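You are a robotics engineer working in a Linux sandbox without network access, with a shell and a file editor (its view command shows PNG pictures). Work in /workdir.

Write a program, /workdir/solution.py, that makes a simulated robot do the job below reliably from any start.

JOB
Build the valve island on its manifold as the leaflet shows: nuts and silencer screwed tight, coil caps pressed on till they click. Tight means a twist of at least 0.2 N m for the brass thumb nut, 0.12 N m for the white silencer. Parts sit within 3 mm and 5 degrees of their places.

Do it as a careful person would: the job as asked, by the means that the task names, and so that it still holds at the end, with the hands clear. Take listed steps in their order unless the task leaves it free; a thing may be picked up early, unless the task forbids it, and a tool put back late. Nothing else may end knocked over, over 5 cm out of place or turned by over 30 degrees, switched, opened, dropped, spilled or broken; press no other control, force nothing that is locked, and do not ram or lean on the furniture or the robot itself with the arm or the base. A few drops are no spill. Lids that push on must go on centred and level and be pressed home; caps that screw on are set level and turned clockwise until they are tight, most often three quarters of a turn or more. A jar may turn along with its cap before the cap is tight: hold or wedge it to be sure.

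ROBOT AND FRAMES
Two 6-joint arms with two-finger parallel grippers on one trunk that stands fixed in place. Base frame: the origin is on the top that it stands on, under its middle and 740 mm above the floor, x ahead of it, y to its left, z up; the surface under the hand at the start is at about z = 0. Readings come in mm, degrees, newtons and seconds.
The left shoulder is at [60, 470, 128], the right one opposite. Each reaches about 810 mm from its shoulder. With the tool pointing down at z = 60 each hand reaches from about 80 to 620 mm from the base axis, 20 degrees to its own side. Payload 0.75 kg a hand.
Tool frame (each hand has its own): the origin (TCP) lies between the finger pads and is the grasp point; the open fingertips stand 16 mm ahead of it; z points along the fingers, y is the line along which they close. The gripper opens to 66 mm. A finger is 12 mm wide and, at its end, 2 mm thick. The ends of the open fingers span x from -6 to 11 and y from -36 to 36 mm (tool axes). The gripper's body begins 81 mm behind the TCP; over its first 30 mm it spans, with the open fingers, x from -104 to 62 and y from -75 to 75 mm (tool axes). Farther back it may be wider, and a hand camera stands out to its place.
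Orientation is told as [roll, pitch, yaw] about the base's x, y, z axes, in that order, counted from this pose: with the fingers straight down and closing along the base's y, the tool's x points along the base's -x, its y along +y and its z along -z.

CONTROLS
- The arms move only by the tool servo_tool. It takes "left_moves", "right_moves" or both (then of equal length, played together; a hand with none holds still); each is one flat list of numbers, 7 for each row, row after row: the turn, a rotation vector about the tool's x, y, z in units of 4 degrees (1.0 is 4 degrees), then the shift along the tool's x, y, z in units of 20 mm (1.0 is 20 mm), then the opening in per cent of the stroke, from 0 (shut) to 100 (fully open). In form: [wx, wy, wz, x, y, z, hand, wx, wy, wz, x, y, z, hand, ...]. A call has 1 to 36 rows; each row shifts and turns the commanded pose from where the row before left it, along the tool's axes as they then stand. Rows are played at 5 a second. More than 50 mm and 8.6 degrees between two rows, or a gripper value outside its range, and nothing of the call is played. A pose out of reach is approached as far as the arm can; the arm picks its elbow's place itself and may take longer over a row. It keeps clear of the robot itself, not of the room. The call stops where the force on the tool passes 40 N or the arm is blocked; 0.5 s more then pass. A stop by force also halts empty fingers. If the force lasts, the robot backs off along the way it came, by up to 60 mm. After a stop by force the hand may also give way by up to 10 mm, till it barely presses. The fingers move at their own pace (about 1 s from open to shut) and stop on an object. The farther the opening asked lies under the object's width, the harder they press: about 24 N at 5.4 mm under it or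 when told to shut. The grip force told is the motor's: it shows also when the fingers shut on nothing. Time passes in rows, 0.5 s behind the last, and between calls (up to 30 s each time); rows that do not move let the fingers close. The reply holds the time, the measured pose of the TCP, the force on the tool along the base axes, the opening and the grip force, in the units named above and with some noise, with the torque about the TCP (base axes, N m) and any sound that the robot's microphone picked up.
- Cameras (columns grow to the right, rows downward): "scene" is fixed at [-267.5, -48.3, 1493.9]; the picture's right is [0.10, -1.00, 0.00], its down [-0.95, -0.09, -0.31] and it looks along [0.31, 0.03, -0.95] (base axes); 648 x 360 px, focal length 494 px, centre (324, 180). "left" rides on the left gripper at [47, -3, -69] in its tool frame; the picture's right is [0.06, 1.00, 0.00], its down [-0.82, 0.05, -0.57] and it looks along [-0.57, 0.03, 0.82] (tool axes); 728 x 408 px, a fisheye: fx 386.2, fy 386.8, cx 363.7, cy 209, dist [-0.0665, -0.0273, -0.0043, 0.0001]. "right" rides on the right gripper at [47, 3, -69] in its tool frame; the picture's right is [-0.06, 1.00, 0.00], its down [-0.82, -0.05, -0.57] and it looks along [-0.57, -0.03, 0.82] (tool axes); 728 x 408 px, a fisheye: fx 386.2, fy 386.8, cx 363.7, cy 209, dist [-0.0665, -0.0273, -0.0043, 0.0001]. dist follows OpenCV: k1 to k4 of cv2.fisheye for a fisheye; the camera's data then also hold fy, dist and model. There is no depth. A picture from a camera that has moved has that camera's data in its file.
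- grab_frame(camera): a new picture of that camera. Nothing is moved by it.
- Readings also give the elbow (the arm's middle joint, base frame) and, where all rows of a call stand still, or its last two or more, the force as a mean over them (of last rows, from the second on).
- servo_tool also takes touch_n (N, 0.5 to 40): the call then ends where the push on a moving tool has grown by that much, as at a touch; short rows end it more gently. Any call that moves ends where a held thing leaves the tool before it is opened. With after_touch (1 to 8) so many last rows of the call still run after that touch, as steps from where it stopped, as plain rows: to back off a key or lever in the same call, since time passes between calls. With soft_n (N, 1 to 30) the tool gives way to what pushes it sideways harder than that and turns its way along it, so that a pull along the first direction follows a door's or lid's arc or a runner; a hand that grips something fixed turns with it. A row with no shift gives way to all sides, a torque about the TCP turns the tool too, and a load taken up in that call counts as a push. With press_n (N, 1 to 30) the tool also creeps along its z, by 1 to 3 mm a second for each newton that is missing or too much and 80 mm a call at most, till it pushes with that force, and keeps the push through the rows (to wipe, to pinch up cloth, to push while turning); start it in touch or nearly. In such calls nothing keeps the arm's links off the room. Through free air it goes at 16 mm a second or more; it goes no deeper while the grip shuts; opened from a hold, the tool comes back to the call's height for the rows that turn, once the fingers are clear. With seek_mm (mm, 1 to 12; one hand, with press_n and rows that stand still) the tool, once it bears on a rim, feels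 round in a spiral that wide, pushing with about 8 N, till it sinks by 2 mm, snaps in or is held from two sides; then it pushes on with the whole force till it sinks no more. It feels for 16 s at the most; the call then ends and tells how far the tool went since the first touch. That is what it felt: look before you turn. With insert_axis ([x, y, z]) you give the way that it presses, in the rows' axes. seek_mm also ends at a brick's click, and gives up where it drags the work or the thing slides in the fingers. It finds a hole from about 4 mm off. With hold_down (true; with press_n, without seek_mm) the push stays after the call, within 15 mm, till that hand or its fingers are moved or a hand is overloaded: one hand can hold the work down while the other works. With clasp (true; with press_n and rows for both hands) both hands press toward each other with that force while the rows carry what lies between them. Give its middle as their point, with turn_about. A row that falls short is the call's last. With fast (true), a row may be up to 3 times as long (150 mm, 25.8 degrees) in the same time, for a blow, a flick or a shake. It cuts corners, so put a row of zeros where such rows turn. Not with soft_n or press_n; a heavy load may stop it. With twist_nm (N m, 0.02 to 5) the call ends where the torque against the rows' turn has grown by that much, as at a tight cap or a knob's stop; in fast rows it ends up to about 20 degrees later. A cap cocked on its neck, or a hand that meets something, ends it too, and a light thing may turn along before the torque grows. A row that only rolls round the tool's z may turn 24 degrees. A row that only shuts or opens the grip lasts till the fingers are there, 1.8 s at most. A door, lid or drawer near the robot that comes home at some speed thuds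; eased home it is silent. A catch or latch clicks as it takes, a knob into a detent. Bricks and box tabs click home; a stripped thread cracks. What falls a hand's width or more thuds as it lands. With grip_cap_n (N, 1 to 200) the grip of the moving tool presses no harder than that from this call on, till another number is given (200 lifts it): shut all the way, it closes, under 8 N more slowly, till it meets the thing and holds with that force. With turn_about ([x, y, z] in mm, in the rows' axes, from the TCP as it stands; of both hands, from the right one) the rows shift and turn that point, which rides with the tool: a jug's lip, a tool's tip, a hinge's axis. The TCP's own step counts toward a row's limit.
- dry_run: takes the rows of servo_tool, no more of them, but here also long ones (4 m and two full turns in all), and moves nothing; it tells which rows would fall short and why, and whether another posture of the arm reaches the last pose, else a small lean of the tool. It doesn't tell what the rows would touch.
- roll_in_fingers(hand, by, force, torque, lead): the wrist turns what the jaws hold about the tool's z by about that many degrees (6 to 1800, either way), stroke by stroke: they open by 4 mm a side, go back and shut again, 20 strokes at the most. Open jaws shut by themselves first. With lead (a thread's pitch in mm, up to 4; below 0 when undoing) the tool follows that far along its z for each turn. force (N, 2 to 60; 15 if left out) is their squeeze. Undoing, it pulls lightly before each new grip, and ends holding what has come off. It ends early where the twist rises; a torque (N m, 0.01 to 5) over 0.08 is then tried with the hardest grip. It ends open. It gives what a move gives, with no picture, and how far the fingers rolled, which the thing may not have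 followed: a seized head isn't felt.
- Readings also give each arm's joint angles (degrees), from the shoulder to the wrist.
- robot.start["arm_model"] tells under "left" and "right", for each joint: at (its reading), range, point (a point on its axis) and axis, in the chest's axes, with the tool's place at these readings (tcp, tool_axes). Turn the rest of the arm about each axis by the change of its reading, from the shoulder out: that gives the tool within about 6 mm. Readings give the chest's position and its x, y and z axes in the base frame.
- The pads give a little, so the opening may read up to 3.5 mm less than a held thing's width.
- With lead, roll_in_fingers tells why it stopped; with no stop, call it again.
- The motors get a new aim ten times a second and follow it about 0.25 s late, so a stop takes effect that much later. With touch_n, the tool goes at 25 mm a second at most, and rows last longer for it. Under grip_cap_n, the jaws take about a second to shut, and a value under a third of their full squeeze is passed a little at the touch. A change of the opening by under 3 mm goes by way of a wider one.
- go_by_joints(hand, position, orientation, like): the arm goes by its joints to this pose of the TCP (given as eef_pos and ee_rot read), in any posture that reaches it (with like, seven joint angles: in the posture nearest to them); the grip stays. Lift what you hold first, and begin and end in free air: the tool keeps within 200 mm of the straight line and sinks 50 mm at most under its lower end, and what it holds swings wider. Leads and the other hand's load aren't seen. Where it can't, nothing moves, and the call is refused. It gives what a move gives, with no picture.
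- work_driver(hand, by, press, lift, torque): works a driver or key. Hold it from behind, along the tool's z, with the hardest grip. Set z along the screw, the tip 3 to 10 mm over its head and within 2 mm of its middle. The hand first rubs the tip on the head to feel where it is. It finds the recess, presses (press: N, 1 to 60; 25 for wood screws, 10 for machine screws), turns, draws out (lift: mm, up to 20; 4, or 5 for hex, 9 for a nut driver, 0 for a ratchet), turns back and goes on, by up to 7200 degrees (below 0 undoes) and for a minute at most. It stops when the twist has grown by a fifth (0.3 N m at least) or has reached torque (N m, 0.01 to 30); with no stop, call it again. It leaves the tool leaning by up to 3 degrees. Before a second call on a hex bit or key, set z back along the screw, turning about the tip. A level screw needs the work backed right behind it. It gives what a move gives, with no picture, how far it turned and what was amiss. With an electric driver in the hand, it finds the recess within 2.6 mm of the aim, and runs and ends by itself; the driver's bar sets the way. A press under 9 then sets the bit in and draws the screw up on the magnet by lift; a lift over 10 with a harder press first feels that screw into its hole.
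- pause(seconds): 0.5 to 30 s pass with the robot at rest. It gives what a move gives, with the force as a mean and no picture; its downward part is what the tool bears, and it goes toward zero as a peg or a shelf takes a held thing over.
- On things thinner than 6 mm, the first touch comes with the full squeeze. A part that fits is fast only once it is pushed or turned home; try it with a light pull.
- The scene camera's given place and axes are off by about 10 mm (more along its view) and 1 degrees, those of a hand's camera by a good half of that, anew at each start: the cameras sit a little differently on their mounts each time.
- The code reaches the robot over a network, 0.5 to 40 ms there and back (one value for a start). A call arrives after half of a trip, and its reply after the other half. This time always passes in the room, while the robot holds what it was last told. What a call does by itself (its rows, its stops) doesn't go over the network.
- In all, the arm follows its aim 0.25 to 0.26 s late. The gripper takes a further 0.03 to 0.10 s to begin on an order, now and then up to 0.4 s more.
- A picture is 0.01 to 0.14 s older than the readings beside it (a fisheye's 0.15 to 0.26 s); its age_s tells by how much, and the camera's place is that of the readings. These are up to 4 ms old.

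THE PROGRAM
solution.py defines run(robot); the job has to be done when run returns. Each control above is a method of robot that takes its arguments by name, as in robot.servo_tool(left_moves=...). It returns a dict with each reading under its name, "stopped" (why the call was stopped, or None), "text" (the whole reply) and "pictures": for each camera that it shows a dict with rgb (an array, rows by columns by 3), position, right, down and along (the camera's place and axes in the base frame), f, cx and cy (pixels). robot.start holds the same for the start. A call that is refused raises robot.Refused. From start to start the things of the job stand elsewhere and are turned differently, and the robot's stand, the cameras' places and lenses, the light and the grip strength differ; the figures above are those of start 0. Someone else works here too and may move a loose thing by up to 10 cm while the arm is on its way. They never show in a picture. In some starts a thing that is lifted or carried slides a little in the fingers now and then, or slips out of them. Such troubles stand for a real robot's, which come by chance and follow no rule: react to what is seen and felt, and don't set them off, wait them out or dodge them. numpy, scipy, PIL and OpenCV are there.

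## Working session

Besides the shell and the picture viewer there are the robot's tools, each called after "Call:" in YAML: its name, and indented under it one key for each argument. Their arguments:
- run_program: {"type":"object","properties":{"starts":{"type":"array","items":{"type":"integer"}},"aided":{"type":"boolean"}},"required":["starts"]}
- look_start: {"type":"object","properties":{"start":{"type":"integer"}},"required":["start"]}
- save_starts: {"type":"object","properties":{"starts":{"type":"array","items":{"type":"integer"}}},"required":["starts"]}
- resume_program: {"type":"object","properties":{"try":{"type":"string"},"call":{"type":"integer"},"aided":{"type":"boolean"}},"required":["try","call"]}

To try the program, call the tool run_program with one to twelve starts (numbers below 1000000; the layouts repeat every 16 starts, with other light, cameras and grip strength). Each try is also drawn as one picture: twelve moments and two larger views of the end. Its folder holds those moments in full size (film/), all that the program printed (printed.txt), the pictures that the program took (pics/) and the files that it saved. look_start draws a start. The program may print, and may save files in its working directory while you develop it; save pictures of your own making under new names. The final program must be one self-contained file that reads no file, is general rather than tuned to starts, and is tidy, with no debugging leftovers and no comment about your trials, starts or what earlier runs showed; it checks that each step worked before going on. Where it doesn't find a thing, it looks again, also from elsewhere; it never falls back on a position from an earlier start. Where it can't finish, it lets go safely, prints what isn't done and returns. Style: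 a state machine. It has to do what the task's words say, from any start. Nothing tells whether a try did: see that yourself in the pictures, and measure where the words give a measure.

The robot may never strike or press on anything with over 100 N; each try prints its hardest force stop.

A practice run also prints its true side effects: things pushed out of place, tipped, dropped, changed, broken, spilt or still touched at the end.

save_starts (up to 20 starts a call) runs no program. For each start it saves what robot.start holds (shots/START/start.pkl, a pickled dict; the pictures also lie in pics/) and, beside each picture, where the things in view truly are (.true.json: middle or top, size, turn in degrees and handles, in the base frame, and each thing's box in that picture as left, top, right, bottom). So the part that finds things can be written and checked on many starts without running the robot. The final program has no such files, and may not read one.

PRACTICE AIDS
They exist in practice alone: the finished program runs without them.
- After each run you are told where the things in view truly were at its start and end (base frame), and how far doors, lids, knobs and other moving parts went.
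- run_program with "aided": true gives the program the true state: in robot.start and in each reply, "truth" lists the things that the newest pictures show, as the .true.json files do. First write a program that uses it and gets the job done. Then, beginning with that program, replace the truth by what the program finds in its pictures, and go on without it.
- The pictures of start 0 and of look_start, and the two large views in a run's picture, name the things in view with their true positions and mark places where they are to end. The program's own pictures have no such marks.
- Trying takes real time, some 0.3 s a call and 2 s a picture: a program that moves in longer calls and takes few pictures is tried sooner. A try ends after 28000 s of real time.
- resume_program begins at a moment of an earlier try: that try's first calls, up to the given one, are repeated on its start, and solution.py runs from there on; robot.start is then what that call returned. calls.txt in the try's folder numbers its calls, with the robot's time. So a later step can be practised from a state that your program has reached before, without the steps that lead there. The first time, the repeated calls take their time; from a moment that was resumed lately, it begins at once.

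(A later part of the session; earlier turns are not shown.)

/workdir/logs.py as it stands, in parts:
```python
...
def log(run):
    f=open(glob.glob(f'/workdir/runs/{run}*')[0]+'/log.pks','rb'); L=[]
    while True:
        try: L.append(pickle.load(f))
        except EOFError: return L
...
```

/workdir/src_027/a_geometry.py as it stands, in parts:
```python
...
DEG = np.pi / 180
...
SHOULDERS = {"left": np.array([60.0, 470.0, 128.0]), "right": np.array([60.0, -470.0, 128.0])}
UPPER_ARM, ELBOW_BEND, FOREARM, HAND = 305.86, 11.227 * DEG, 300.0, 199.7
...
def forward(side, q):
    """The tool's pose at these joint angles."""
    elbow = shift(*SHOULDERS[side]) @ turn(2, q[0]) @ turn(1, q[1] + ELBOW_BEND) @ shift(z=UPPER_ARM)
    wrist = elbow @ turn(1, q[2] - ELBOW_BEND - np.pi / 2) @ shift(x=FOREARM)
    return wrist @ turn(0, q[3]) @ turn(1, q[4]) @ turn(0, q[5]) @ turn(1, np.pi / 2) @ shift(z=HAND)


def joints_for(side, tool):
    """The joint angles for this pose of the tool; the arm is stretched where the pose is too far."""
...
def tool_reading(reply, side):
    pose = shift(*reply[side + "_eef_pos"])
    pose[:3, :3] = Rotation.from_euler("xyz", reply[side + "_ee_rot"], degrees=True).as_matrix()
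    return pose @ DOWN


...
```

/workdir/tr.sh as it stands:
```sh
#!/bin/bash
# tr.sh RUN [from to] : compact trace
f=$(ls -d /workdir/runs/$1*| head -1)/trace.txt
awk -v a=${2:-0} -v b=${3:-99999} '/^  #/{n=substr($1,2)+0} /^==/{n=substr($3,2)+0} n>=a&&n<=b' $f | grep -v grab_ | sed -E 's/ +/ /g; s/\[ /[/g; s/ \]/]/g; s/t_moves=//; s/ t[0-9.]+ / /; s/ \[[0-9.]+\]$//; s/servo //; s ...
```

```bash
cd /workdir && W=210 ./tr.sh 027_start112 261 345 | grep -v dry_r | grep -v "fit group" | cut -c1-200
```

```text
 fit silver valve s0.83 n409 at [-0.05 23.92 36.67 -0.33] tilt 0.3 d [-0.19 -0.2 -0.33 -0.05 -0.08 0.67]
 fit silver valve s0.83 n409 at [-0.05 23.92 36.67 -0.33] tilt 0.3 d [-0.19 -0.2 -0.33 -0.05 -0.08 0.67]
== choose @261 silver valve[0. -24.] part 
== approach @262 silver valve[0. -24.] part [-41.27 466.56 5.85 170.46]
 #263 l 3 [2. 22.4 116.4] e[0.7 -1.2 2.1] w34.0 g0.0 F[-1.3, 1.3, -3.2] T0.01
 #264 l 18 [-47.8 465.5 80.1] e[-3. -1.8 -0.4] w65.8 g0.2 F[0.1, -0.3, 2.1] T0.03
 fit silver valve s0.80 n359 at [-42.52 467.96 2.83 170.45] tilt 0.1 d [0.02 0.12 -0.02 0.08 -0.18 -3.02]
 fit silver valve s0.67 n358 at [-41.69 467.89 3.08 170.48] tilt 0.4 d [-0.27 -0.24 0.01 0.64 -1.24 -2.77]
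 fit silver valve s0.57 n331 at [-42.57 467.91 3.32 -9.58] tilt 0.0 d [-0.07 -0.04 -0.05 -0.12 0.13 -2.53]
 fit silver valve s0.53 n330 at [-41.67 467.78 3.22 -9.59] tilt 0.1 d [-0. -0. -0.06 -0.59 1.14 -2.63]
== pick @265 silver valve[0. -24.] part [-42.52 467.96 2.83 170.45]
 #266 l 2 [-47.9 465.7 79.6] e[-3.1 -1.6 -0.9] w42.0 g0.1 F[-1.1, -1.4, 0.7] T0.02
 #267 l 3 [-35.1 465.7 59.5] e[-0.4 -1. 0.2] w42.0 g0.1 F[0.3, -1.0, 2.2] T0.04
 #268 l 8 [-36.1 465.9 47.5] e[-1.5 -0.8 1.2] w42.0 g0.0 F[1.1, -1.0, 3.2] T-0.01
 #269 l 9 [-34.2 466.9 47.5] e[0.4 0.2 1.2] w42.0 g0.1 F[0.5, -0.4, 3.4] T0.01
 landed [-34.62 466.63 46.29] [-0.05 0.04 -0.06 0.01 0.33 -1.29] sag [-0.91 0.91 -0.25 -0.17 0.47 -0.67]
 #270 l 6 [-35.4 467.3 28.5] e[-0.8 0.6 0.2] w42.0 g0.1 F[0.5, -0.6, 2.4] T-0.02
 #271 l 4 p_cap_n=200 [-35.4 467.1 28.4] e[-0. -0.2 -0.1] w25.5 g33.6 F[2.3, -0.8, -0.7] T0.01
 #272 l 6 [-36.4 467.2 55.2] e[-0.9 0. 1.7] w25.5 g32.6 F[0.2, 0.1, -4.9] T0.01
== mount @272 silver valve[0. -24.] part [-42.52 467.96 2.83 170.45]
 #273 l 33 [0.2 -23.8 74.5] e[7.4 0.2 -10.] w25.5 g32.7 F[4.5, -13.8, -0.8] T0.00
 fit silver valve s0.79 n308 at [8.52 -23.47 48.06 -0.08] tilt 1.2 d [0.31 -0.14 -0.25 -0.4 0.29 -1.03]
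 fit silver valve s0.81 n309 at [8.51 -23.49 47.99 -0.08] tilt 1.2 d [0.29 -0.12 -0.25 -0.1 0.27 0.44]
 fit silver valve s0.61 n314 at [10.61 -23.58 46.51 0.25] tilt 4.8 d [0.18 0.02 0.16 -0.2 0.15 -0.59]
 #275 l 8 [-0. -24.4 72.1] e[5. -0.4 -1.1] w25.5 g33.4 F[4.1, -15.8, -0.1] T0.01
 #276 l 9 [-2.8 -26.3 73.1] e[2.2 -2.3 -0.1] w25.5 g33.1 F[4.5, -15.6, -1.3] T-0.05
 #277 l 9 [-2.1 -27.6 78.2] e[2.9 -3.6 5.] w25.5 g33.0 F[3.7, -11.3, -0.2] T-0.02
 #278 l 9 [-3.2 -26.5 74.9] e[1.8 -2.5 1.7] w25.5 g33.6 F[4.5, -14.9, 0.1] T-0.02
 landed [-4.98 -23.9 72.87] [-0.55 0.23 0.14 2.23 2.62 -1.51] sag [-0.28 2.55 -0.95 -0.17 1.4 0.04]
 #279 l 3 [-3. -27. 70.4] e[2. -3.1 4.2] w25.5 g33.2 F[1.7, -9.1, 7.0] T-0.02
 fit silver valve s0.74 n308 at [5.51 -27.95 43.98 -0.06] tilt 1.1 d [0.01 0.08 0.01 0.02 0.01 0.04]
 fit silver valve s0.74 n308 at [5.51 -27.95 43.98 -0.06] tilt 1.1 d [0.01 0.08 0.01 0.02 0.01 0.04]
 fit silver valve s0.50 n294 at [3.4 -27.51 41.41 0.16] tilt 9.7 d [0.16 -0.18 0.48 -0.04 0.52 -0.1]
 #281 l 4 [-0.3 -26. 84.2] e[4.6 -2.1 2.1] w25.5 g33.0 F[0.6, -1.1, -4.5] T0.00
 fit silver valve s0.77 n307 at [8.1 -27.03 57.79 -0.26] tilt 1.0 d [0.03 0.04 -0.05 -0.04 0.03 0.01]
 fit silver valve s0.77 n307 at [8.1 -27.03 57.79 -0.26] tilt 1.0 d [0.03 0.04 -0.05 -0.04 0.03 0.01]
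 fit silver valve s0.55 n292 at [5.99 -26.7 55.19 0.26] tilt 9.8 d [0.17 -0.17 0.71 -0.09 0.42 -0.17]
 #283 l 8 [-1.7 -28.3 80.] e[3.2 -4. 6.8] w25.5 g32.9 F[-0.1, -1.8, 2.4] T0.02
 #284 l 9 [-4.1 -26.7 71.8] e[0.8 -2.4 -1.4] w25.5 g32.8 F[0.6, -3.8, -0.6] T0.03
 #285 l 9 [-4.3 -28.2 75.9] e[0.6 -3.9 2.7] w25.5 g32.5 F[0.6, -6.1, 1.2] T0.03
 #286 l 9 [-4. -28.4 75.8] e[0.9 -4.1 2.6] w25.5 g33.1 F[2.7, -5.1, 0.5] T0.00
 landed [-4.82 -24.21 72.96] [-0.65 0.24 -0.47 1.51 4.21 -2.52] sag [-0.12 2.55 -0.95 -0.33 1.4 0.36]
 #287 l 3 [-3. -28.1 70.6] e[1.8 -3.9 4.4] w25.5 g32.5 F[1.8, -9.9, 7.5] T-0.02
 fit silver valve s0.78 n306 at [5.24 -28.99 44.13 -0.09] tilt 1.2 d [-0.03 0.19 0.08 0. -0.03 0.02]
 fit silver valve s0.78 n306 at [5.24 -28.99 44.13 -0.09] tilt 1.2 d [-0.03 0.19 0.08 0. -0.03 0.02]
 fit silver valve s0.52 n292 at [3.1 -28.55 41.63 0.04] tilt 9.7 d [0.11 -0.02 0.48 -0.1 0.47 -0.07]
 #289 l 4 [-3.3 -27.6 85.4] e[1.4 -3.4 3.2] w25.5 g32.5 F[0.2, 0.1, -5.1] T-0.02
 fit silver valve s0.78 n307 at [5.08 -28.48 58.99 -0.08] tilt 1.2 d [-0.03 0.08 -0.1 -0.05 -0.01 -0.05]
 fit silver valve s0.78 n307 at [5.08 -28.48 58.99 -0.08] tilt 1.2 d [-0.03 0.08 -0.1 -0.05 -0.01 -0.05]
 fit silver valve s0.64 n316 at [7.36 -28.59 57.01 0.43] tilt 5.2 d [0.14 0.01 0.28 0.03 -0.07 1.3]
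 #291 l 8 [-3.6 -27.7 79.1] e[1.5 -3.6 6.1] w25.5 g32.8 F[-1.0, 3.1, 0.1] T-0.04
 #292 l 9 [-3.9 -25.9 72.7] e[1.2 -1.8 -0.3] w25.5 g32.8 F[1.4, -8.1, 1.0] T-0.04
 #293 l 9 [-3.2 -26.7 76.] e[1.9 -2.6 3.] w25.5 g32.6 F[1.0, -4.4, 1.2] T-0.02
 #294 l 9 [-2.6 -27.3 76.6] e[2.5 -3.2 3.6] w25.5 g33.3 F[-2.5, 9.6, -2.5] T0.02
 landed [-5.05 -24.08 73.09] [-0.89 0.17 -0.3 3.28 3.25 -2.75] sag [-0.08 2.55 -0.95 -0.37 1.4 0.3]
 #295 l 3 [-1.9 -27.6 71.9] e[3.1 -3.5 5.9] w25.5 g33.2 F[0.1, 1.3, -0.3] T-0.03
 fit silver valve s0.80 n307 at [6.75 -28.46 45.41 0.24] tilt 1.4 d [-0. -0.05 0.08 0.04 -0.03 0.02]
 fit silver valve s0.80 n307 at [6.75 -28.46 45.41 0.24] tilt 1.4 d [-0. -0.05 0.08 0.04 -0.03 0.02]
 fit silver valve s0.59 n314 at [8.38 -28.69 45.86 0.69] tilt 5.4 d [0.07 0.12 0.39 -0.37 -0.28 0.25]
 #297 l 4 [-1.7 -27.6 91.9] e[3.3 -3.5 9.7] w25.5 g33.1 F[-0.9, 3.4, -3.8] T0.03
!! mount Trouble('the silver valve does not go on')
== recover @297 silver valve[0. -24.] part [-42.52 467.96 2.83 170.45]
 #298 l 5 [-2. -27.2 111.3] e[3. -3.2 6.1] w25.5 g33.2 F[-4.0, 12.8, -4.5] T0.01
== put_down @298 silver valve[0. -24.] part [-42.52 467.96 2.83 170.45]
 #299 l 36 [-156.6 164.3 60.4] e[2.1 -1.7 8.9] w25.5 g33.4 F[1.1, -5.6, -2.3] T-0.06
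 #300 l 2 [-156.7 164.7 60.3] e[2. -1.3 8.8] w25.5 g33.1 F[1.1, -5.1, -1.9] T-0.05
 fit silver valve s0.82 n307 at [-159.55 157.24 33.82 -119.27] tilt 1.8 d [-0.11 0.11 0.1 -0.07 -0.13 -0.05]
 fit silver valve s0.82 n307 at [-159.55 157.24 33.82 -119.27] tilt 1.8 d [-0.11 0.11 0.1 -0.07 -0.13 -0.05]
 fit silver valve s0.59 n318 at [-157.36 159.82 29.07 -118.94] tilt 4.5 d [0.28 0.31 0.32 -0.26 0.41 -0.73]
 #302 l 8 [-157.6 165.7 28.] e[1.1 -0.2 2.9] w25.5 g32.7 F[1.0, 0.3, 7.1] T-0.02
 #303 l 1 [-158. 165. 28.3] e[-0.4 -0.7 0.3] w25.5 g32.6 F[0.5, -3.6, -2.4] T0.02
 #304 l 3 [-159. 163.9 28.5] e[-1.4 -1.8 0.5] w34.1 g0.1 F[0.7, -4.4, -1.1] T-0.04
 #305 l 6 [-157.3 164.8 58.3] e[0.3 -0.9 5.4] w34.1 g0.2 F[-0.2, 0.4, -3.2] T0.05
== search @305 silver valve[0. -24.] part [-160.83 159.49 0. -119.39]
 #306 l 4 [-155.9 163.7 99.7] e[1.7 -2. 3.8] w34.1 g0.0 F[0.6, 0.5, -3.2] T0.05
 #307 l 35 [-99.9 174.3 145.3] e[0.7 -0.2 2.6] w65.8 g0.0 F[0.0, 0.1, -3.7] T0.05
 #309 l 2 [-99.8 174.1 145.7] e[0.8 -0.4 3.] w65.8 g0.2 F[0.1, 0.5, -3.2] T0.05
 #310 l 27 [-221.4 156.6 140.1] e[1.4 1.4 -2.6] w65.8 g0.0 F[-0.3, 5.7, -2.6] T-0.00
 #312 l 2 [-221.4 156.3 140.2] e[1.4 1.1 -2.5] w65.8 g0.1 F[0.0, 4.1, -1.7] T0.03
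 #313 l 9 [-168. 158.5 224.9] e[-0.4 -1.9 -1.9] w65.8 g0.1 F[-1.8, 6.9, -3.3] T-0.00
 #315 l 2 [-168. 158.3 225.] e[-0.4 -2.1 -1.8] w65.8 g0.0 F[-2.8, 6.5, -4.0] T0.04
 #316 l 13 [-161.1 165.4 229.4] e[1.2 -0.8 2.6] w65.8 g0.0 F[-0.4, 0.7, 1.3] T-0.00
 fit silver valve s0.71 n1544 at [-161.52 158.46 -1.12 -118.9] tilt 0.6 d [-0.6 -0.09 0.49 0.19 -0.68 -1.12]
 fit silver valve s0.70 n1544 at [-161.49 158.55 -1.22 -119.13] tilt 0.3 d [-0.31 0.03 0.26 1.14 -0.11 -1.22]
 fit silver valve s0.53 n1551 at [-161.59 158.29 -1.26 60.99] tilt 0.1 d [0.11 -0.03 0.38 -0.38 0.65 -1.26]
 fit silver valve s0.53 n1551 at [-161.56 158.4 -1.22 60.91] tilt 0.2 d [0.13 0.08 0.3 -1.31 0.1 -1.22]
 fit shape s0.76 n515 at [-161.44 158.2 -1.09 -119.18] tilt 0.0 d [-0.02 0.01 0.21 0.06 0.48 -1.09]
 fit shape s0.75 n515 at [-161.5 158.11 -1.11 -119.15] tilt 0.3 d [0.12 -5.74 -2.76 1.74 -0.13 -0.33]
 fit silver valve s0.69 n1132 at [-161.36 158.5 21.93 -119.16] tilt 179.4 d [-0.36 -0.48 -0.02 -0.31 0.08 -0.03]
 fit silver valve s0.71 n1133 at [-161.42 158.41 21.94 60.81] tilt 179.7 d [0.26 -0.13 0. 0.19 -0.09 -0.04]
 fit silver valve s0.52 n1552 at [-161.82 158.17 -1.34 60.95] tilt 1.0 d [0.72 0.68 0.13 -0.22 0.31 -0.24]
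 fit silver valve s0.70 n1544 at [-161.65 158.6 -0.98 -118.99] tilt 1.3 d [-1.28 0.04 0.19 -0.24 -0.38 0.11]
 fit silver valve s0.52 n1459 at [-151.83 153.02 10.88 -118.78] tilt 84.0 d [-5.95 0.43 -0.41 -0.17 0.48 0.59]
 fit silver valve s0.53 n1422 at [-171.94 164.18 13.29 -119.07] tilt 95.6 d [-5.54 -0.12 0.2 -0.1 -2.88 -0.58]
 fit silver valve s0.55 n1396 at [-172.01 164.09 13.36 60.88] tilt 95.8 d [5.74 0.07 0.14 -0.01 2.95 -0.6]
 fit silver valve s0.48 n1503 at [-151.74 152.77 9.95 60.69] tilt 82.9 d [7.07 0.14 0.23 -0.02 0.45 0.38]
== choose @317 silver valve[0. -24.] part [-161.52 158.46 -1.12 -118.9]
== approach @318 silver valve[0. -24.] part [-161.52 158.46 -1.12 -118.9]
 #319 l 2 [-161.1 165.9 228.2] e[1.2 -0.3 1.4] w65.8 g0.0 F[-0.4, 1.5, 0.1] T0.00
 #320 l 29 [-162.8 157.4 74.] e[0.5 2. 0.6] w65.8 g0.0 F[0.9, -1.7, 2.7] T0.02
 fit silver valve s0.94 n390 at [-162.26 156.88 1.53 -119.12] tilt 0.3 d [0.37 -0.11 -0.22 0.12 0.55 2.65]
 fit silver valve s0.64 n390 at [-161.02 159.24 1.82 -119.17] tilt 0.5 d [0.14 0.07 -0.26 -0.92 0.02 2.94]
 fit silver valve s0.57 n334 at [-161.13 159.15 1.6 60.88] tilt 0.6 d [-0.03 0.1 -0.22 0.79 0.03 2.72]
 fit silver valve s0.57 n334 at [-161.13 159.15 1.6 60.88] tilt 0.6 d [-0.03 0.1 -0.22 0.79 0.03 2.72]
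== pick @321 silver valve[0. -24.] part [-162.26 156.88 1.53 -119.12]
 #322 l 2 [-162.7 158. 73.5] e[0.5 2.6 -0.] w42.2 g0.0 F[1.2, -1.0, 2.4] T0.04
 #323 l 3 [-158.9 165.7 57.9] e[-0.5 1.9 -0.] w42.2 g0.0 F[-0.1, -0.8, 2.2] T-0.04
 #324 l 8 [-158.9 164. 44.7] e[-0.6 0.2 -0.3] w42.2 g0.0 F[0.3, -0.5, 2.4] T-0.02
 landed [-158.37 163.87 44.98] [0.15 -0.45 0.27 0.07 0.57 0.29] sag [-0.1 1.2 -0.33 0.34 0.56 -0.29]
 #325 l 6 [-159.3 164. 27.3] e[-1. 0.1 0.3] w42.2 g0.0 F[-0.2, -1.6, 3.1] T-0.04
 #326 l 4 p_cap_n=200 [-158.5 164. 27.5] e[0.8 0. 0.2] w25.1 g33.3 F[0.4, -1.4, 0.3] T-0.06
 #327 l 6 [-159.5 163.3 54.] e[-0.2 -0.7 1.7] w25.1 g32.6 F[0.0, -0.1, -5.7] T0.05
== mount @327 silver valve[0. -24.] part [-162.26 156.88 1.53 -119.12]
 #328 l 36 [-7.3 -24.5 84.2] e[0.7 -0.4 -0.7] w25.1 g33.1 F[-2.6, 9.1, -2.7] T0.03
 #329 l 2 [-6.5 -26.4 84.4] e[1.5 -2.3 -0.5] w25.1 g33.4 F[3.1, -8.7, 0.3] T0.00
 fit silver valve s0.47 n291 at [2.69 -26.5 59. -0.42] tilt 0.3 d [0. -0.23 -0.08 -0.3 0.25 0.45]
 fit silver valve s0.80 n306 at [1.47 -26.47 58.86 -0.45] tilt 0.3 d [0.1 -0.21 -0.11 0.02 0.28 -0.]
 fit silver valve s0.51 n316 at [4.16 -26.63 53.46 -0.53] tilt 4.3 d [0.1 0.2 -0.21 -0.33 0.16 1.26]
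 #331 l 8 [-5.4 -24.2 69.] e[-0.7 -0.1 -3.4] w25.1 g33.2 F[-0.4, -7.4, 10.0] T0.13
 #332 l 9 [-5. -25.7 69.6] e[-0.3 -1.6 -2.8] w25.1 g33.3 F[2.4, -9.5, 7.8] T-0.02
 #333 l 9 [-4.6 -25.2 69.6] e[0.1 -1.1 -2.8] w25.1 g33.3 F[1.9, -8.4, 8.4] T-0.00
 #334 l 9 [-5.1 -25.6 69.6] e[-0.4 -1.5 -2.8] w25.1 g33.3 F[2.5, -9.3, 9.6] T-0.05
 landed [-4.61 -24.02 72.23] [-0.1 0.17 0.42 -1.15 1.57 2.38] sag [0.05 2.1 -0.95 -0.13 1.21 0.07]
 #335 l 3 [-4.7 -26.2 69.6] e[-0.1 -2.2 4.2] w25.1 g33.1 F[0.4, -5.1, 9.3] T-0.04
 fit silver valve s0.80 n306 at [3.4 -26.8 44.13 -0.52] tilt 0.6 d [0.07 -0. -0.02 0.03 0.05 0.07]
 fit silver valve s0.80 n306 at [3.4 -26.8 44.13 -0.52] tilt 0.6 d [0.07 -0. -0.02 0.03 0.05 0.07]
 fit silver valve s0.52 n291 at [1.24 -26.32 41.49 0.04] tilt 9.6 d [0.35 -0.22 0.66 -0.21 0.54 -0.24]
 #337 l 4 press_n=12 seek_mm=4 [-7.3 -22.6 61.2] e[-2.7 1.4 -4.3] w25.1 g32.7 F[0.3, -4.9, 1.2] T0.01 ['the left tool went since the first touch: [-2.6, 3.8, -8.3]', 'stopped in row 4 (left hand): it 
 #338 go_by l [-7.3 -23. 61.3] e[0. -0.4 0.1] w25.1 g33.5 F[2.8, -10.3, 4.7] T-0.02
 #339 l 1 [-7.3 -22.8 61.4] e[0. 0.2 0.1] w25.1 g32.9 F[2.6, -10.4, 3.7] T0.05
 #340 l 3 [-7.8 -22.9 58.8] e[-0.5 0.1 -2.5] w34.0 g0.0 F[3.1, -10.3, 0.3] T0.01
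 #341 l 6 [-8. -23.1 86.8] e[-0.8 -0.1 0.5] w34.0 g0.0 F[-0.3, 0.7, -4.0] T0.00
== check @341 silver valve[0. -24.] part [-0.06 -23.61 35.87 -0.75]
 fit silver valve s0.92 n363 at [-0.55 -23.44 36.36 0.03] tilt 0.4 d [0.26 -0.31 0.03 -0.55 0.56 0.36]
 fit silver valve s0.92 n363 at [-0.55 -23.43 36.4 0.03] tilt 0.4 d [0.27 -0.31 0.03 0.2 -0.18 -0.35]
 #343 l 4 [-7.2 -23.6 121.1] e[-0.2 -0.6 0.3] w34.0 g0.1 F[-3.6, 12.1, -2.2] T0.02
 #344 l 14 [84.5 27.2 71.8] e[0.9 -0.1 2.2] w65.9 g0.1 F[8.5, -10.1, 1.0] T0.03
 fit silver valve s0.77 n801 at [-0.71 -23.75 35.83 -0.23] tilt 0.2 d [-0.17 0.02 -0.23 -0.71 0.25 -0.17]
 fit silver valve s0.79 n867 at [-0.74 -23.73 35.76 -0.18] tilt 0.1 d [-0.1 -0.03 -0.18 0.01 0.27 0.51]
== choose @345 blue valve[0. -72.] part 
```

```bash
cd /workdir && cat logs.py | head -40; cat t11.py | head -30; cat tr.sh
```

```text
import pickle,glob,sys,numpy as np
sys.path.insert(0,'/workdir/src')
from a_geometry import *
np.set_printoptions(precision=2,suppress=True,linewidth=220)
def log(run):
    f=open(glob.glob(f'/workdir/runs/{run}*')[0]+'/log.pks','rb'); L=[]
    while True:
        try: L.append(pickle.load(f))
        except EOFError: return L
import cv2,json
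def shots(run):
    """call number -> (side, picture data, width)"""
    d=glob.glob(f'/workdir/runs/{run}*')[0]; F=sorted(f for f in glob.glob(d+'/pics/*.png')); out={}; w={}
    J={f:json.load(open(f[:-3]+'json')) for f in F}; used=set()
    for n,name,kw,r,A in log(run):
        for h in SHOULDERS: w[h]=r.get(h+'_width',w.get(h))
        if name=='grab_frame' and kw['camera']!='scene':
            h=kw['camera']; p=dict(r['pictures'][h])
            c=[f for f in F if f not in used and f.endswith(h+'.png') and '/000_' not in f and np.abs(np.array(J[f].get('position',J[f].get('pos',[0,0,0])))-p['position']).max()<.11]
            if c: used.add(c[0]); p['rgb']=cv2.imread(c[0])[...,::-1].copy(); out[n]=h,p,w[h]
    return out
from logs import *
from dev import *
from c_vision import *
import fake,re
m=fake.load(); m.REC[:]=[None]
def job_of(run,call): return m._U(open(glob.glob(f'/workdir/runs/{run}*')[0]+f'/st/{call:04d}.pkl','rb')).load()[0]
def views(run,call,what):
    """pictures of a run with the best fitted pose of that kind, from the trace"""
    job=job_of(run,call); S=shots(run); out={}; n=0
    for l in open(glob.glob(f'/workdir/runs/{run}*')[0]+'/trace.txt'):
        if l.startswith('  #'): n=int(l.split()[0][1:])
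        x=re.match(r'\s+fit '+what+r' s([\d.]+) n\d+ at \[([^]]*)\] tilt ([\d.]+)',l)
        if x and n in S and n>=call:
            v=list(map(float,x[2].split())); s=float(x[1])-.05*float(x[3])
            if n not in out or out[n][0]<s:
                h,d,w=S[n]; cal=next(a for a in job.arms if a.side==h).calibration
                out[n]=s,cal.picture(d,w),shift(*v[:3])@turn(2,v[3]*DEG)
    return out
def crop(p,sh,T,c=(0,0,8),s=4,r=150):
    im=draw(p,[(sh,T)] if sh else [],s); u=(p.project(apply(T,c))*s).astype(int); y=np.clip(u[1]-r,0,408*s-2*r); x=np.clip(u[0]-r,0,728*s-2*r); return im[y:y+2*r,x:x+2*r]
if __name__=='__main__':
    V=views('014_start1',69,'brass nut'); print({k:round(v[0],2) for k,v in V.items()})
    save('a',tile([crop(p,None,T,s=3,r=180) for s,p,T in V.values()][:8],4))
#!/bin/bash
# tr.sh RUN [from to] : compact trace
f=$(ls -d /workdir/runs/$1*| head -1)/trace.txt
awk -v a=${2:-0} -v b=${3:-99999} '/^  #/{n=substr($1,2)+0} /^==/{n=substr($3,2)+0} n>=a&&n<=b' $f | grep -v grab_ | sed -E 's/ +/ /g; s/\[ /[/g; s/ \]/]/g; s/t_moves=//; s/ t[0-9.]+ / /; s/ \[[0-9.]+\]$//; s/servo //; s/real [0-9]+ cpu [0-9]+ //' | cut -c1-${W:-200}
```

```bash
cd /workdir && export OMP_NUM_THREADS=1 OPENBLAS_NUM_THREADS=1 && cat > t53.py <<'E'
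from logs import *
run,a,b=sys.argv[1],int(sys.argv[2]),int(sys.argv[3])
for n,name,kw,r,A in log(run):
    if a<=n<=b and name in('servo_tool','go_by_joints'):
        h=kw.get('hand') or ('left' if 'left_moves' in kw else 'right')
        q=joints_for(h,tool_reading(r,h)); s=A[h]
        T=forward(h,q); Ta=forward(h,s['aim'])
        w=lambda T:np.linalg.norm(T[:3,3]-HAND*T[:3,2]-SHOULDERS[h])
        print(n,h[0],'q',(q/DEG).round(1),'q-aim',((q-s['aim'])/DEG).round(2),'q-goal',((q-s['goal'])/DEG).round(2),'ways',s['ways'].astype(int),f'{w(T):.0f} {w(Ta):.0f}')
E
python3 t53.py 027_start112 262 340
```

```text
263 l q [-67.5  41.7  47.6   0.9  90.1 -69.8] q-aim [-0.16  3.11 -1.57 -0.04  1.26 -0.22] q-goal [ 0.    0.32 -0.97  0.05  0.53 -0.1 ] ways [ 0 -1 -1  0  1  1] 576 573
264 l q [-18.  -17.7 139.7  -2.4  71.8  -9.7] q-aim [-1.06  0.1  -0.42 -0.28  0.36 -0.79] q-goal [-0.8  -1.1   0.88 -0.07 -0.67 -0.67] ways [ 1  1  1  1 -1  1] 263 261
266 l q [-17.9 -17.5 139.7  -2.4  71.8  -9.6] q-aim [-0.99  0.29 -0.43 -0.3   0.38 -0.7 ] q-goal [-0.73 -0.91  0.87 -0.09 -0.64 -0.58] ways [ 1  1  1  1 -1  1] 263 261
267 l q [-16.9 -12.1 139.5  -2.2  67.   -8.6] q-aim [-1.05  0.33 -0.67 -0.19  0.46 -0.74] q-goal [-0.38 -0.32  0.19  0.06 -0.23 -0.29] ways [ 1  1  1  1 -1  1] 264 261
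268 l q [-16.8 -10.5 140.8  -2.4  64.2  -8.5] q-aim [-1.11 -0.14 -0.49 -0.1   0.66 -0.97] q-goal [-0.25 -0.63  0.27 -0.12  0.08 -0.37] ways [ 1  1  1 -1 -1  1] 258 256
269 l q [-16.5 -10.  140.3  -2.3  64.4  -8.2] q-aim [-0.96  0.01 -0.79  0.01  0.97 -0.87] q-goal [ 0.05 -0.11 -0.19  0.05  0.35 -0.05] ways [ 1  1  1 -1 -1  1] 260 257
270 l q [-16.5  -7.  142.1  -2.3  59.7  -8.2] q-aim [-0.99 -0.04 -0.46  0.05  0.7  -1.04] q-goal [ 0.02 -0.16  0.14  0.1   0.08 -0.22] ways [ 1  1  1 -1 -1  1] 252 250
271 l q [-16.5  -7.  142.1  -2.4  59.7  -8. ] q-aim [-0.91  0.93 -0.24 -0.23  0.44 -0.45] q-goal [-0.01  0.02  0.   -0.06 -0.03  0.22] ways [0 0 0 0 0 0] 252 251
272 l q [-16.5 -12.2 140.5  -2.4  65.7  -8.4] q-aim [-0.85  0.65  0.57 -0.42  0.08 -0.46] q-goal [ 0.06 -1.06  0.46 -0.13 -0.24  0.06] ways [ 0 -1 -1  1  1 -1] 260 262
273 l q [-73.9  52.8  36.1  14.1  87.8 103.8] q-aim [-0.06  3.99 -3.1  -0.21  1.71  0.41] q-goal [ 0.75  2.28 -2.51 -0.16  1.08  0.93] ways [-1 -1  1 -1 -1 -1] 592 588
275 l q [-73.9  51.1  39.9  14.2  84.5 102.6] q-aim [-0.22  3.84 -2.96  0.    1.93  0.35] q-goal [ 0.41  0.99 -1.66  0.13  0.77  0.41] ways [ 1 -1  1 -1 -1 -1] 587 583
276 l q [-74.2  50.7  40.5  14.1  83.8 102.4] q-aim [-0.24  3.42 -2.35 -0.03  1.58  0.39] q-goal [ 0.14  0.57 -1.05  0.02  0.03  0.21] ways [ 1 -1  1 -1 -1 -1] 586 583
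277 l q [-74.1  50.7  39.6  14.   84.2 102.8] q-aim [-0.21  3.37 -3.19 -0.06  2.01  0.75] q-goal [ 0.18  0.52 -1.89 -0.01  0.46  0.56] ways [ 1 -1  1 -1 -1 -1] 587 583
278 l q [-74.2  50.5  40.5  14.1  83.7 102.6] q-aim [-0.31  3.22 -2.28  0.03  1.57  0.56] q-goal [ 0.08  0.37 -0.98  0.08  0.02  0.37] ways [ 1 -1  1 -1 -1 -1] 586 583
279 l q [-74.2  50.5  41.4  14.   82.7 102.1] q-aim [-0.26  2.01 -2.56 -0.37  1.72  0.33] q-goal [ 0.13  0.26 -1.26 -0.08  0.17  0.14] ways [ 1  1  1  1 -1 -1] 585 581
281 l q [-73.9  50.5  38.9  13.9  85.2 103.2] q-aim [ 0.03  3.66 -1.55 -0.17  1.05  0.39] q-goal [ 0.42  0.31 -0.95 -0.12 -0.2   0.5 ] ways [ 1 -1 -1 -1  1  1] 588 586
283 l q [-74.1  50.7  39.2  13.9  84.3 102.7] q-aim [-0.11  2.24 -3.5  -0.31  2.16  0.72] q-goal [ 0.27  0.49 -2.2  -0.26  0.61  0.53] ways [ 1  1  1 -1 -1 -1] 588 583
284 l q [-74.3  50.8  40.5  14.2  83.7 101.8] q-aim [-0.23  2.38 -2.21 -0.14  1.55  0.19] q-goal [-0.01  0.63 -0.91  0.07 -0.   -0.32] ways [ 1  1  1 -1 -1 -1] 586 583
285 l q [-74.5  50.8  39.9  14.5  84.  101.9] q-aim [-0.4   2.36 -2.86  0.18  1.85  0.27] q-goal [-0.18  0.61 -1.56  0.38  0.3  -0.23] ways [ 1  1  1 -1 -1 -1] 587 583
286 l q [-74.4  50.9  39.6  14.2  84.2 101.9] q-aim [-0.27  2.48 -3.13 -0.14  1.97  0.26] q-goal [-0.05  0.73 -1.83  0.07  0.42 -0.25] ways [ 1  1  1 -1 -1 -1] 587 583
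287 l q [-74.3  50.7  41.   14.2  82.8 102.1] q-aim [-0.15  2.13 -2.81 -0.47  1.74  0.78] q-goal [ 0.07  0.38 -1.51 -0.02  0.19  0.27] ways [ 1  1  1  1 -1 -1] 586 582
289 l q [-74.3  50.6  38.4  14.1  85.6 102.7] q-aim [-0.18  3.76 -1.95 -0.21  1.38  0.29] q-goal [ 0.05  0.41 -1.35 -0.    0.13  0.08] ways [ 1 -1 -1 -1  1  1] 589 586
291 l q [-74.4  50.4  40.   14.4  84.  101.9] q-aim [-0.15  1.93 -2.75 -0.28  1.81  0.41] q-goal [ 0.07  0.18 -1.45 -0.08  0.26 -0.1 ] ways [ 1  1  1 -1 -1 -1] 587 583
292 l q [-74.4  50.6  40.9  14.4  83.6 102. ] q-aim [-0.1   2.11 -1.91 -0.28  1.45  0.38] q-goal [ 0.08  0.36 -0.61 -0.03 -0.1  -0.07] ways [ 1  1  1 -1 -1 -1] 586 583
293 l q [-74.4  50.4  40.7  14.5  83.6 102. ] q-aim [-0.09  1.91 -2.12 -0.17  1.43  0.39] q-goal [ 0.09  0.16 -0.82  0.08 -0.12 -0.06] ways [ 1  1  1 -1 -1 -1] 586 583
294 l q [-74.3  50.4  40.5  14.4  83.6 102.1] q-aim [-0.    1.96 -2.33 -0.33  1.4   0.53] q-goal [ 0.18  0.21 -1.03 -0.07 -0.15  0.09] ways [ 1  1  1 -1 -1 -1] 586 583
295 l q [-74.2  50.6  41.1  14.5  82.7 101.7] q-aim [ 0.03  1.99 -2.82 -0.51  1.76  0.48] q-goal [ 0.21  0.24 -1.52 -0.01  0.21  0.03] ways [ 1  1  1  1 -1 -1] 585 581
297 l q [-74.3  50.6  37.3  14.6  86.4 102.5] q-aim [-0.02  3.75 -3.13 -0.09  2.26  0.22] q-goal [ 0.16  0.4  -2.53  0.16  1.01  0.08] ways [ 1 -1 -1 -1  1  1] 590 586
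298 l q [-74.3  51.1  32.5  14.6  90.5 103.5] q-aim [-0.04  2.27 -2.67 -0.07  1.74 -0.04] q-goal [ 0.14  0.52 -2.07  0.19  0.49 -0.19] ways [ 1  1 -1 -1  1  1] 595 593
299 l q [ -76.     2.8  122.6  -15.4   42.6 -128.9] q-aim [-0.23  1.74 -1.05  0.41  0.96 -0.41] q-goal [-0.05 -1.61  0.25  0.67 -0.59 -0.86] ways [ 1 -1  1 -1 -1 -1] 342 337
300 l q [ -75.9    2.7  122.7  -15.6   42.6 -128.7] q-aim [-0.16  1.68 -0.93  0.2   0.91 -0.27] q-goal [ 0.02 -1.67  0.37  0.45 -0.64 -0.71] ways [ 1 -1  1 -1 -1 -1] 341 337
302 l q [ -75.9    7.1  124.4  -17.6   37.8 -126.2] q-aim [-0.13  0.31 -0.91  0.22  0.97 -0.92] q-goal [ 0.05 -0.61  0.21  0.24 -0.26 -0.71] ways [ 1  1  1 -1 -1  1] 334 329
303 l q [ -76.2    7.   124.4  -16.9   37.5 -127.2] q-aim [-0.41  1.64 -0.76  0.52  0.79 -1.02] q-goal [-0.34 -0.07  0.    0.67 -0.29 -0.96] ways [0 0 0 0 0 0] 333 330
304 l q [ -76.5    7.   124.4  -17.    37.2 -127.1] q-aim [-0.62  1.64 -0.76  0.46  0.51 -0.99] q-goal [-0.55 -0.08  0.    0.61 -0.57 -0.93] ways [0 0 0 0 0 0] 333 330
305 l q [ -76.1    2.9  122.9  -15.6   42.1 -128.8] q-aim [-0.21  1.5  -0.17  0.04  0.53 -0.34] q-goal [-0.14 -1.02  0.24  0.31 -0.41 -0.43] ways [ 0 -1 -1  1  1 -1] 340 339
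306 l q [ -75.9   -1.2  118.7  -13.7   50.2 -131.6] q-aim [-0.05  1.97 -0.44  0.03  0.34 -0.23] q-goal [ 0.02 -0.55 -0.02  0.3  -0.59 -0.32] ways [ 0 -1 -1  1  1 -1] 358 356
307 l q [-72.6   2.7 102.9  -0.3  72.9  92.5] q-aim [-0.08  1.63  0.2  -0.24 -0.12 -0.16] q-goal [ 0.09 -0.89  0.61  0.03 -1.05  0.05] ways [ 1 -1 -1  1  1  1] 422 423
309 l q [-72.6   2.7 102.8  -0.3  73.   92.5] q-aim [-0.07  1.65  0.1  -0.24 -0.03 -0.16] q-goal [ 0.09 -0.87  0.51  0.03 -0.96  0.05] ways [ 1 -1 -1  1  1  1] 423 423
310 l q [-91.9   4.2 102.1  -0.   73.9 -97. ] q-aim [ 0.13  0.51  0.36  0.02  0.18 -0.05] q-goal [ 0.05  0.04  0.46  0.29 -0.23 -0.16] ways [-1  1 -1  1  1 -1] 425 427
312 l q [-91.9   4.2 102.    0.   73.8 -97. ] q-aim [ 0.12  0.5   0.35  0.03  0.09 -0.06] q-goal [ 0.05  0.02  0.46  0.3  -0.32 -0.17] ways [-1  1 -1  1  1 -1] 425 427
313 l q [-76.2  15.   74.4 -14.8 110.8 -39.1] q-aim [-0.24  0.71  0.11  0.05 -0.16 -0.58] q-goal [-0.14  0.22 -0.01  0.07 -0.45 -0.32] ways [ 1  1 -1 -1  1  1] 516 516
315 l q [-76.2  15.1  74.3 -14.8 110.8 -39.1] q-aim [-0.24  0.75  0.03  0.04 -0.13 -0.6 ] q-goal [-0.14  0.26 -0.09  0.06 -0.42 -0.33] ways [ 1  1 -1 -1  1  1] 516 516
316 l q [-87.7  15.6  72.7  10.7 114.1  25.2] q-aim [ 0.25  0.83 -1.42 -0.23  0.67  0.19] q-goal [ 0.21  0.23 -0.84 -0.01  0.61  0.62] ways [-1  1  1  1  1  1] 521 517
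319 l q [-87.7  15.8  72.8  10.7 114.3  25.2] q-aim [ 0.23  0.99 -1.32 -0.17  0.82  0.16] q-goal [ 0.19  0.39 -0.74  0.05  0.75  0.58] ways [-1  1  1  1  1  1] 521 517
320 l q [ -77.4    2.9  118.9  -13.7   47.3 -132.8] q-aim [ 0.07  0.29 -0.57  0.03  0.58 -0.12] q-goal [ 0.13 -0.42  0.43  0.02 -0.09 -0.  ] ways [ 1  1  1 -1 -1  1] 357 355
322 l q [ -77.5    2.9  119.1  -13.5   47.2 -132.9] q-aim [ 0.    0.26 -0.41  0.21  0.44 -0.28] q-goal [ 0.07 -0.46  0.59  0.2  -0.23 -0.16] ways [ 1  1  1 -1 -1  1] 357 355
323 l q [ -76.3    3.6  121.7  -14.8   44.4 -130. ] q-aim [ 0.    0.23 -0.43 -0.01  0.62 -0.  ] q-goal [ 0.   -0.27  0.36 -0.04 -0.    0.12] ways [ 1  1  1 -1 -1  1] 345 343
324 l q [ -76.7    5.5  122.3  -14.7   42.  -129.8] q-aim [-0.34  0.43 -0.72  0.77  0.76 -0.69] q-goal [-0.34  0.06 -0.11  0.76  0.13 -0.63] ways [ 1  1  1 -1 -1  1] 343 340
325 l q [ -76.4    7.5  123.9  -16.8   38.2 -127.6] q-aim [-0.11  0.19 -0.39  0.24  0.34 -0.35] q-goal [-0.11 -0.21  0.29 -0.23 -0.37  0.08] ways [ 1  1  1 -1 -1  1] 336 334
326 l q [ -76.1    7.5  124.   -17.4   38.1 -127.1] q-aim [ 0.21  1.17 -0.25 -0.26  0.5   0.2 ] q-goal [ 0.31 -0.04  0.08 -0.6  -0.06  0.49] ways [0 0 0 0 0 0] 336 335
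327 l q [ -76.4    4.2  122.   -15.5   43.  -129.6] q-aim [-0.04  1.81 -0.08 -0.05  0.53 -0.14] q-goal [ 0.06 -0.19 -0.1  -0.27  0.12 -0.  ] ways [ 0 -1 -1  1  1 -1] 344 344
328 l q [-74.5  51.4  37.   13.8  87.9 103.5] q-aim [ 0.09  3.02 -2.62 -0.51  2.05  0.73] q-goal [ 0.29  1.02 -1.94 -0.74  1.35  0.87] ways [ 1 -1  1  1 -1 -1] 591 587
329 l q [-74.5  51.4  36.9  14.   87.4 103.5] q-aim [ 0.06  3.07 -2.69 -0.34  1.53  0.7 ] q-goal [ 0.26  1.07 -2.02 -0.56  0.82  0.84] ways [ 1 -1  1  1 -1 -1] 591 587
331 l q [-74.3  51.1  40.5  13.9  84.5 102.3] q-aim [-0.04  1.54 -1.87 -0.14  1.53  0.17] q-goal [ 0.03  0.6  -0.57 -0.32  0.41 -0.11] ways [ 1  1  1 -1 -1 -1] 586 584
332 l q [-74.4  51.   40.6  14.3  84.  102.5] q-aim [-0.16  1.46 -1.76  0.08  1.27  0.32] q-goal [-0.1   0.53 -0.46  0.09 -0.1   0.11] ways [ 1  1  1 -1 -1 -1] 586 584
333 l q [-74.4  51.   40.6  14.2  84.  102.3] q-aim [-0.08  1.45 -1.74 -0.    1.35  0.11] q-goal [-0.03  0.51 -0.44  0.01 -0.02 -0.1 ] ways [ 1  1  1 -1 -1 -1] 586 584
334 l q [-74.5  50.9  40.9  14.4  83.8 102.7] q-aim [-0.19  1.32 -1.47  0.17  1.06  0.44] q-goal [-0.14  0.39 -0.17  0.18 -0.3   0.22] ways [ 1  1  1 -1 -1 -1] 586 584
335 l q [-74.4  50.7  41.3  14.3  83.2 102.6] q-aim [-0.14  1.35 -2.18 -0.2   1.67  0.66] q-goal [-0.08  0.06 -0.88  0.05  0.31  0.44] ways [ 1  1  1  1 -1 -1] 585 582
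337 l q [-75.1  48.1  48.1  16.1  78.1 100. ] q-aim [-0.79 -1.23  4.67  1.58 -3.43 -1.88] q-goal [-0.74 -2.53  5.97  1.83 -4.79 -2.1 ] ways [ 1  1  1  1 -1 -1] 575 582
338 l q [-75.   47.7  48.9  16.   77.2 100.4] q-aim [ 0.08  1.68 -0.18 -0.22  0.35  0.41] q-goal [ 0.04 -0.41  0.77 -0.09 -0.86  0.34] ways [0 0 0 0 0 0] 573 573
339 l q [-75.1  47.4  49.4  16.1  76.8 100.2] q-aim [ 0.03  1.84 -0.46 -0.04  0.81 -0.12] q-goal [-0.02 -0.26  0.49  0.09 -0.41 -0.19] ways [0 0 0 0 0 0] 573 572
340 l q [-75.1  47.3  50.1  16.1  76.1 100.3] q-aim [-0.    1.74  0.22 -0.05  0.07 -0.02] q-goal [-0.05 -0.35  1.17  0.08 -1.14 -0.09] ways [0 0 0 0 0 0] 571 572
```

```bash
cd /workdir && export OMP_NUM_THREADS=1 OPENBLAS_NUM_THREADS=1 && cat > t54.py <<'E'
from logs import *
run,H=sys.argv[1],sys.argv[2]; out=[]
SAG=np.array([0,1.05,.55,0,-.1,0])*DEG; FR=np.array([0.1, 0.8, 0.35, 0.12, 0.15, 0.15]) * DEG
for n,name,kw,r,A in log(run):
    if name in('servo_tool','go_by_joints') and 'refused' not in r:
        h=kw.get('hand') or ('left' if 'left_moves' in kw else 'right')
        if h[0]!=H: continue
        q=joints_for(h,tool_reading(r,h)); s=A[h]
        T=forward(h,q); Ta=forward(h,s['aim']+SAG-s['ways']*FR)
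        w=lambda T:np.linalg.norm(T[:3,3]-HAND*T[:3,2]-SHOULDERS[h])
        out.append(f"{n}{'G' if name[0]=='g' else ''}:{w(T)-w(Ta):.1f}({w(T):.0f})")
print(' '.join(out))
E
python3 t54.py 027_start112 l | cut -c1-3000
```

```text
1G:0.1(547) 2:-0.0(547) 3:-0.3(422) 4:-0.3(422) 5:-0.4(422) 11:-1.2(421) 12:-0.7(445) 13:-0.5(445) 15:-0.4(445) 17:-0.4(445) 18:-0.1(547) 20:0.1(547) 21:0.7(459) 23:0.5(459) 24:1.1(542) 26:1.1(542) 27:0.8(590) 29:1.0(590) 30:2.6(459) 32:1.0(462) 33:1.9(548) 35:1.9(548) 36:-0.3(418) 63:1.0(420) 64:0.3(475) 66:0.2(475) 67:-0.5(421) 69:-0.4(421) 70:0.6(492) 72:0.7(493) 73:0.9(500) 75:1.0(500) 76:1.1(474) 78:0.9(474) 79:-0.3(560) 81:-0.2(560) 82:1.4(422) 104:0.5(422) 105:0.4(417) 107:0.1(417) 108:-1.0(422) 109:2.0(422) 110:1.7(420) 111:0.4(419) 112:0.5(417) 113:1.1(417) 114:0.3(423) 115:-1.3(519) 117:0.6(517) 118:1.2(515) 119:2.9(515) 120:-0.4(515) 121:-0.2(515) 122:0.1(519) 125:-0.6(527) 126:1.0(380) 128:0.5(380) 129:-1.4(384) 130:1.7(384) 131:1.7(383) 132:2.3(383) 133:2.0(380) 134:2.3(380) 135:0.6(380) 136:0.4(387) 137:-0.4(563) 139:2.3(562) 140:1.2(559) 141:2.2(560) 142:2.4(561) 143:1.5(558) 144:2.6(557) 145:1.2(557) 146:1.3(557) 147:0.9(561) 150:1.3(570) 151:0.5(295) 153:0.2(295) 154:2.1(310) 155:2.4(306) 156:2.7(303) 157:1.9(302) 158:1.4(310) 159:0.5(588) 161:3.4(587) 162:2.1(584) 163:1.7(583) 164:2.3(581) 165:2.2(581) 166:2.0(581) 167:3.2(586) 170:2.1(593) 171:3.1(320) 173:2.8(320) 174:3.4(326) 175:2.8(321) 176:1.1(320) 177:2.1(321) 178:2.7(318) 179:3.5(319) 180:2.7(326) 181:4.0(579) 183:3.2(572) 184:2.4(572) 185:2.9(573) 186:2.4(575) 188:1.8(590) 189:1.9(417) 217:3.3(419) 218:2.4(244) 220:1.8(244) 221:3.3(253) 222:4.5(248) 223:3.6(246) 224:4.3(247) 225:4.3(239) 226:4.0(239) 227:3.9(250) 228:2.3(525) 230:4.4(522) 231:4.0(521) 232:4.4(519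) 233:4.5(518) 234:3.2(517) 235:3.3(517) 236:3.4(524) 239:2.2(532) 240:2.5(463) 242:2.6(463) 243:1.9(464) 244:2.1(461) 245:3.2(462) 246:2.8(462) 247:4.5(460) 248:2.5(460) 249:1.4(465) 250:4.0(568) 252:3.7(561) 253:4.7(562) 254:5.0(563) 255:4.2(562) 256:3.9(560) 257:4.8(559) 258:3.5(560) 259:3.7(560) 260:3.8(567) 263:4.2(576) 264:2.9(263) 266:3.0(263) 267:4.1(264) 268:3.3(258) 269:4.7(260) 270:3.2(252) 271:3.8(252) 272:1.6(260) 273:4.0(592) 275:4.4(587) 276:3.5(586) 277:4.7(587) 278:3.5(586) 279:4.0(585) 281:3.2(588) 283:5.0(588) 284:3.3(586) 285:4.2(587) 286:4.6(587) 287:4.3(586) 289:3.7(589) 291:4.1(587) 292:3.0(586) 293:3.2(586) 294:3.5(586) 295:4.3(585) 297:5.2(590) 298:3.8(595) 299:5.5(342) 300:4.9(341) 302:4.9(334) 303:5.8(333) 304:5.8(333) 305:4.7(340) 306:5.7(358) 307:2.7(422) 309:3.1(423) 310:2.1(425) 312:2.1(425) 313:2.2(516) 315:2.4(516) 316:4.4(521) 319:4.1(521) 320:3.3(357) 322:2.6(357) 323:2.7(345) 324:4.0(343) 325:2.6(336) 326:3.5(336) 327:4.3(344) 328:3.5(591) 329:3.6(591) 331:2.9(586) 332:2.7(586) 333:2.7(586) 334:2.3(586) 335:3.4(585) 337:-7.0(575) 338G:1.3(573) 339:1.8(573) 340:0.6(571) 341:0.7(578) 343:0.6(588) 344:-0.2(597) 432:0.6(601) 433:2.4(244) 435:2.0(244) 436:2.3(241) 437:2.0(234) 438:1.3(227) 439:1.8(227) 440:0.4(237) 441:-0.3(355) 443:1.0(353) 444:0.7(353) 445:0.9(353) 446:2.1(361) 448:0.7(376) 449:-1.1(419) 475:0.7(421) 476:0.7(515) 478:0.6(515) 479:1.3(543) 481:1.4(543) 482:2.1(457
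```

```bash
cd /workdir && export OMP_NUM_THREADS=1 OPENBLAS_NUM_THREADS=1 && cat > t55.py <<'E'
from logs import *
SAG=np.array([0,1.05,.55,0,-.1,0])*DEG; FR=np.array([0.1, 0.8, 0.35, 0.12, 0.15, 0.15]) * DEG
for run in sys.argv[1:]:
  L=log(run)
  for H in 'lr':
    out=[]; buf=[]
    for n,name,kw,r,A in L:
        if name in('servo_tool','go_by_joints') and 'refused' not in r:
            h=kw.get('hand') or ('left' if 'left_moves' in kw else 'right')
            if h[0]!=H: continue
            q=joints_for(h,tool_reading(r,h)); s=A[h]
            T=forward(h,q); Ta=forward(h,s['aim']+SAG-s['ways']*FR)
            w=lambda T:np.linalg.norm(T[:3,3]-HAND*T[:3,2]-SHOULDERS[h])
            if name[0]=='g': out.append(f'G{n}'); buf=[]
            else: buf.append(w(T)-w(Ta))
            if len(buf)==20: out.append(f'{np.median(buf):.1f}'); buf=[]
    print(run,H,' '.join(out))
E
python3 t55.py 027_start112 027_start113 027_start115 027_start117 027_start120 027_start131; grep -m3 "go_by" runs/027_start112/trace.txt | cut -c1-300; sed -n 1,6p runs/027_start112/calls.txt | cut -c1-200
```

```text
027_start112 l G1 0.0 0.5 0.6 1.4 2.2 3.3 3.2 3.8 4.3 3.0 G338 0.8 1.4 1.7 1.8 1.2 G570
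027_start112 r G6 0.4 0.5 0.4 -0.8 2.1 1.7 2.3 G650 0.4 0.8 G707 0.3 0.4 1.4 1.5 G814 0.3 0.1 0.9
027_start113 l G1 0.3 0.9 0.8 G144 -0.1 -0.1 -0.5 G328 0.7 -0.1 0.2 -0.1 G512 0.6
027_start113 r G6 0.4 0.5 1.0 0.4 -0.4 0.8 1.9 1.5 1.5 0.9 1.1 G588 1.0 0.7 G636 0.7 -0.3 -0.4 -1.6 -1.0 -1.4 -2.1
027_start115 l G1 0.2 0.7 1.2 G145 G168 G191 0.9 G239 G261 G278 0.6 G313 -0.0 0.9 1.3 1.5 G434 1.2 -2.0 -1.3 -1.9 -1.9 -1.8 -1.2
027_start115 r G6 0.3 1.2 -2.0 -1.9 -2.3 -2.9 G527 0.3 0.5 0.8 G600 0.3 0.1 -0.4 -1.0 -0.7 0.2
027_start117 l G1 0.2 -0.0 -0.5 G145 0.4 0.3 G213 0.4 0.4 1.3 G308 0.9 0.6 0.2 G400 1.0 G570 0.5 0.1 0.3 -0.2
027_start117 r G6 -0.4 0.1 0.7 -1.0 -1.3 -1.2 G482 0.6 -0.4 G537 -0.0 0.1 G690 -0.4 G779 0.6
027_start120 l G1 0.6 0.3 -0.4 -0.7 -1.1 -0.8 -0.2 -0.6 -0.9 -1.1 -1.3 G452 1.3
027_start120 r G6 -0.5 0.1 -0.2 -0.7 -1.0 -0.9 G378 -1.2 -1.5 -1.0 G541 0.3 -0.2 G594 0.0 -1.2 -1.0 -0.4 -0.5 G757 0.2 0.4 G826
027_start131 l G1 0.2 -0.5 0.6 0.4 0.6 G186 0.7 G230 0.1 0.0 -0.9 -0.3 -1.0 -0.2 -0.3 G410 0.2 0.8 1.2 1.2 1.3 1.2
027_start131 r G6 0.3 0.8 0.9 1.2 G492 0.6 0.1 G546 -0.0 -0.3 0.8 -0.3 0.1 -0.8
  #1 go_by l  [322.  144.9 278. ] e[-0.1  0.1  0.1] w66.0 g0.0 F[1.8, -2.4, 1.3] T-0.01 t0.8  [0.5]
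  #6 go_by r  [272.2 -96.6 282.5] e[-0.2 -0.3 -0.2] w65.9 g0.0 F[0.8, 2.5, 0.7] T-0.01 t7.9  [0.4]
  #338 go_by l  [ -7.3 -23.   61.3] e[ 0.  -0.4  0.1] w25.1 g33.5 F[2.8, -10.3, 4.7] T-0.02 t632.0  [0.7]
1 0.8 s go_by_joints
2 1.9 s servo_tool
3 4.8 s servo_tool
4 6.0 s servo_tool
5 7.2 s servo_tool
6 7.9 s go_by_joints
```

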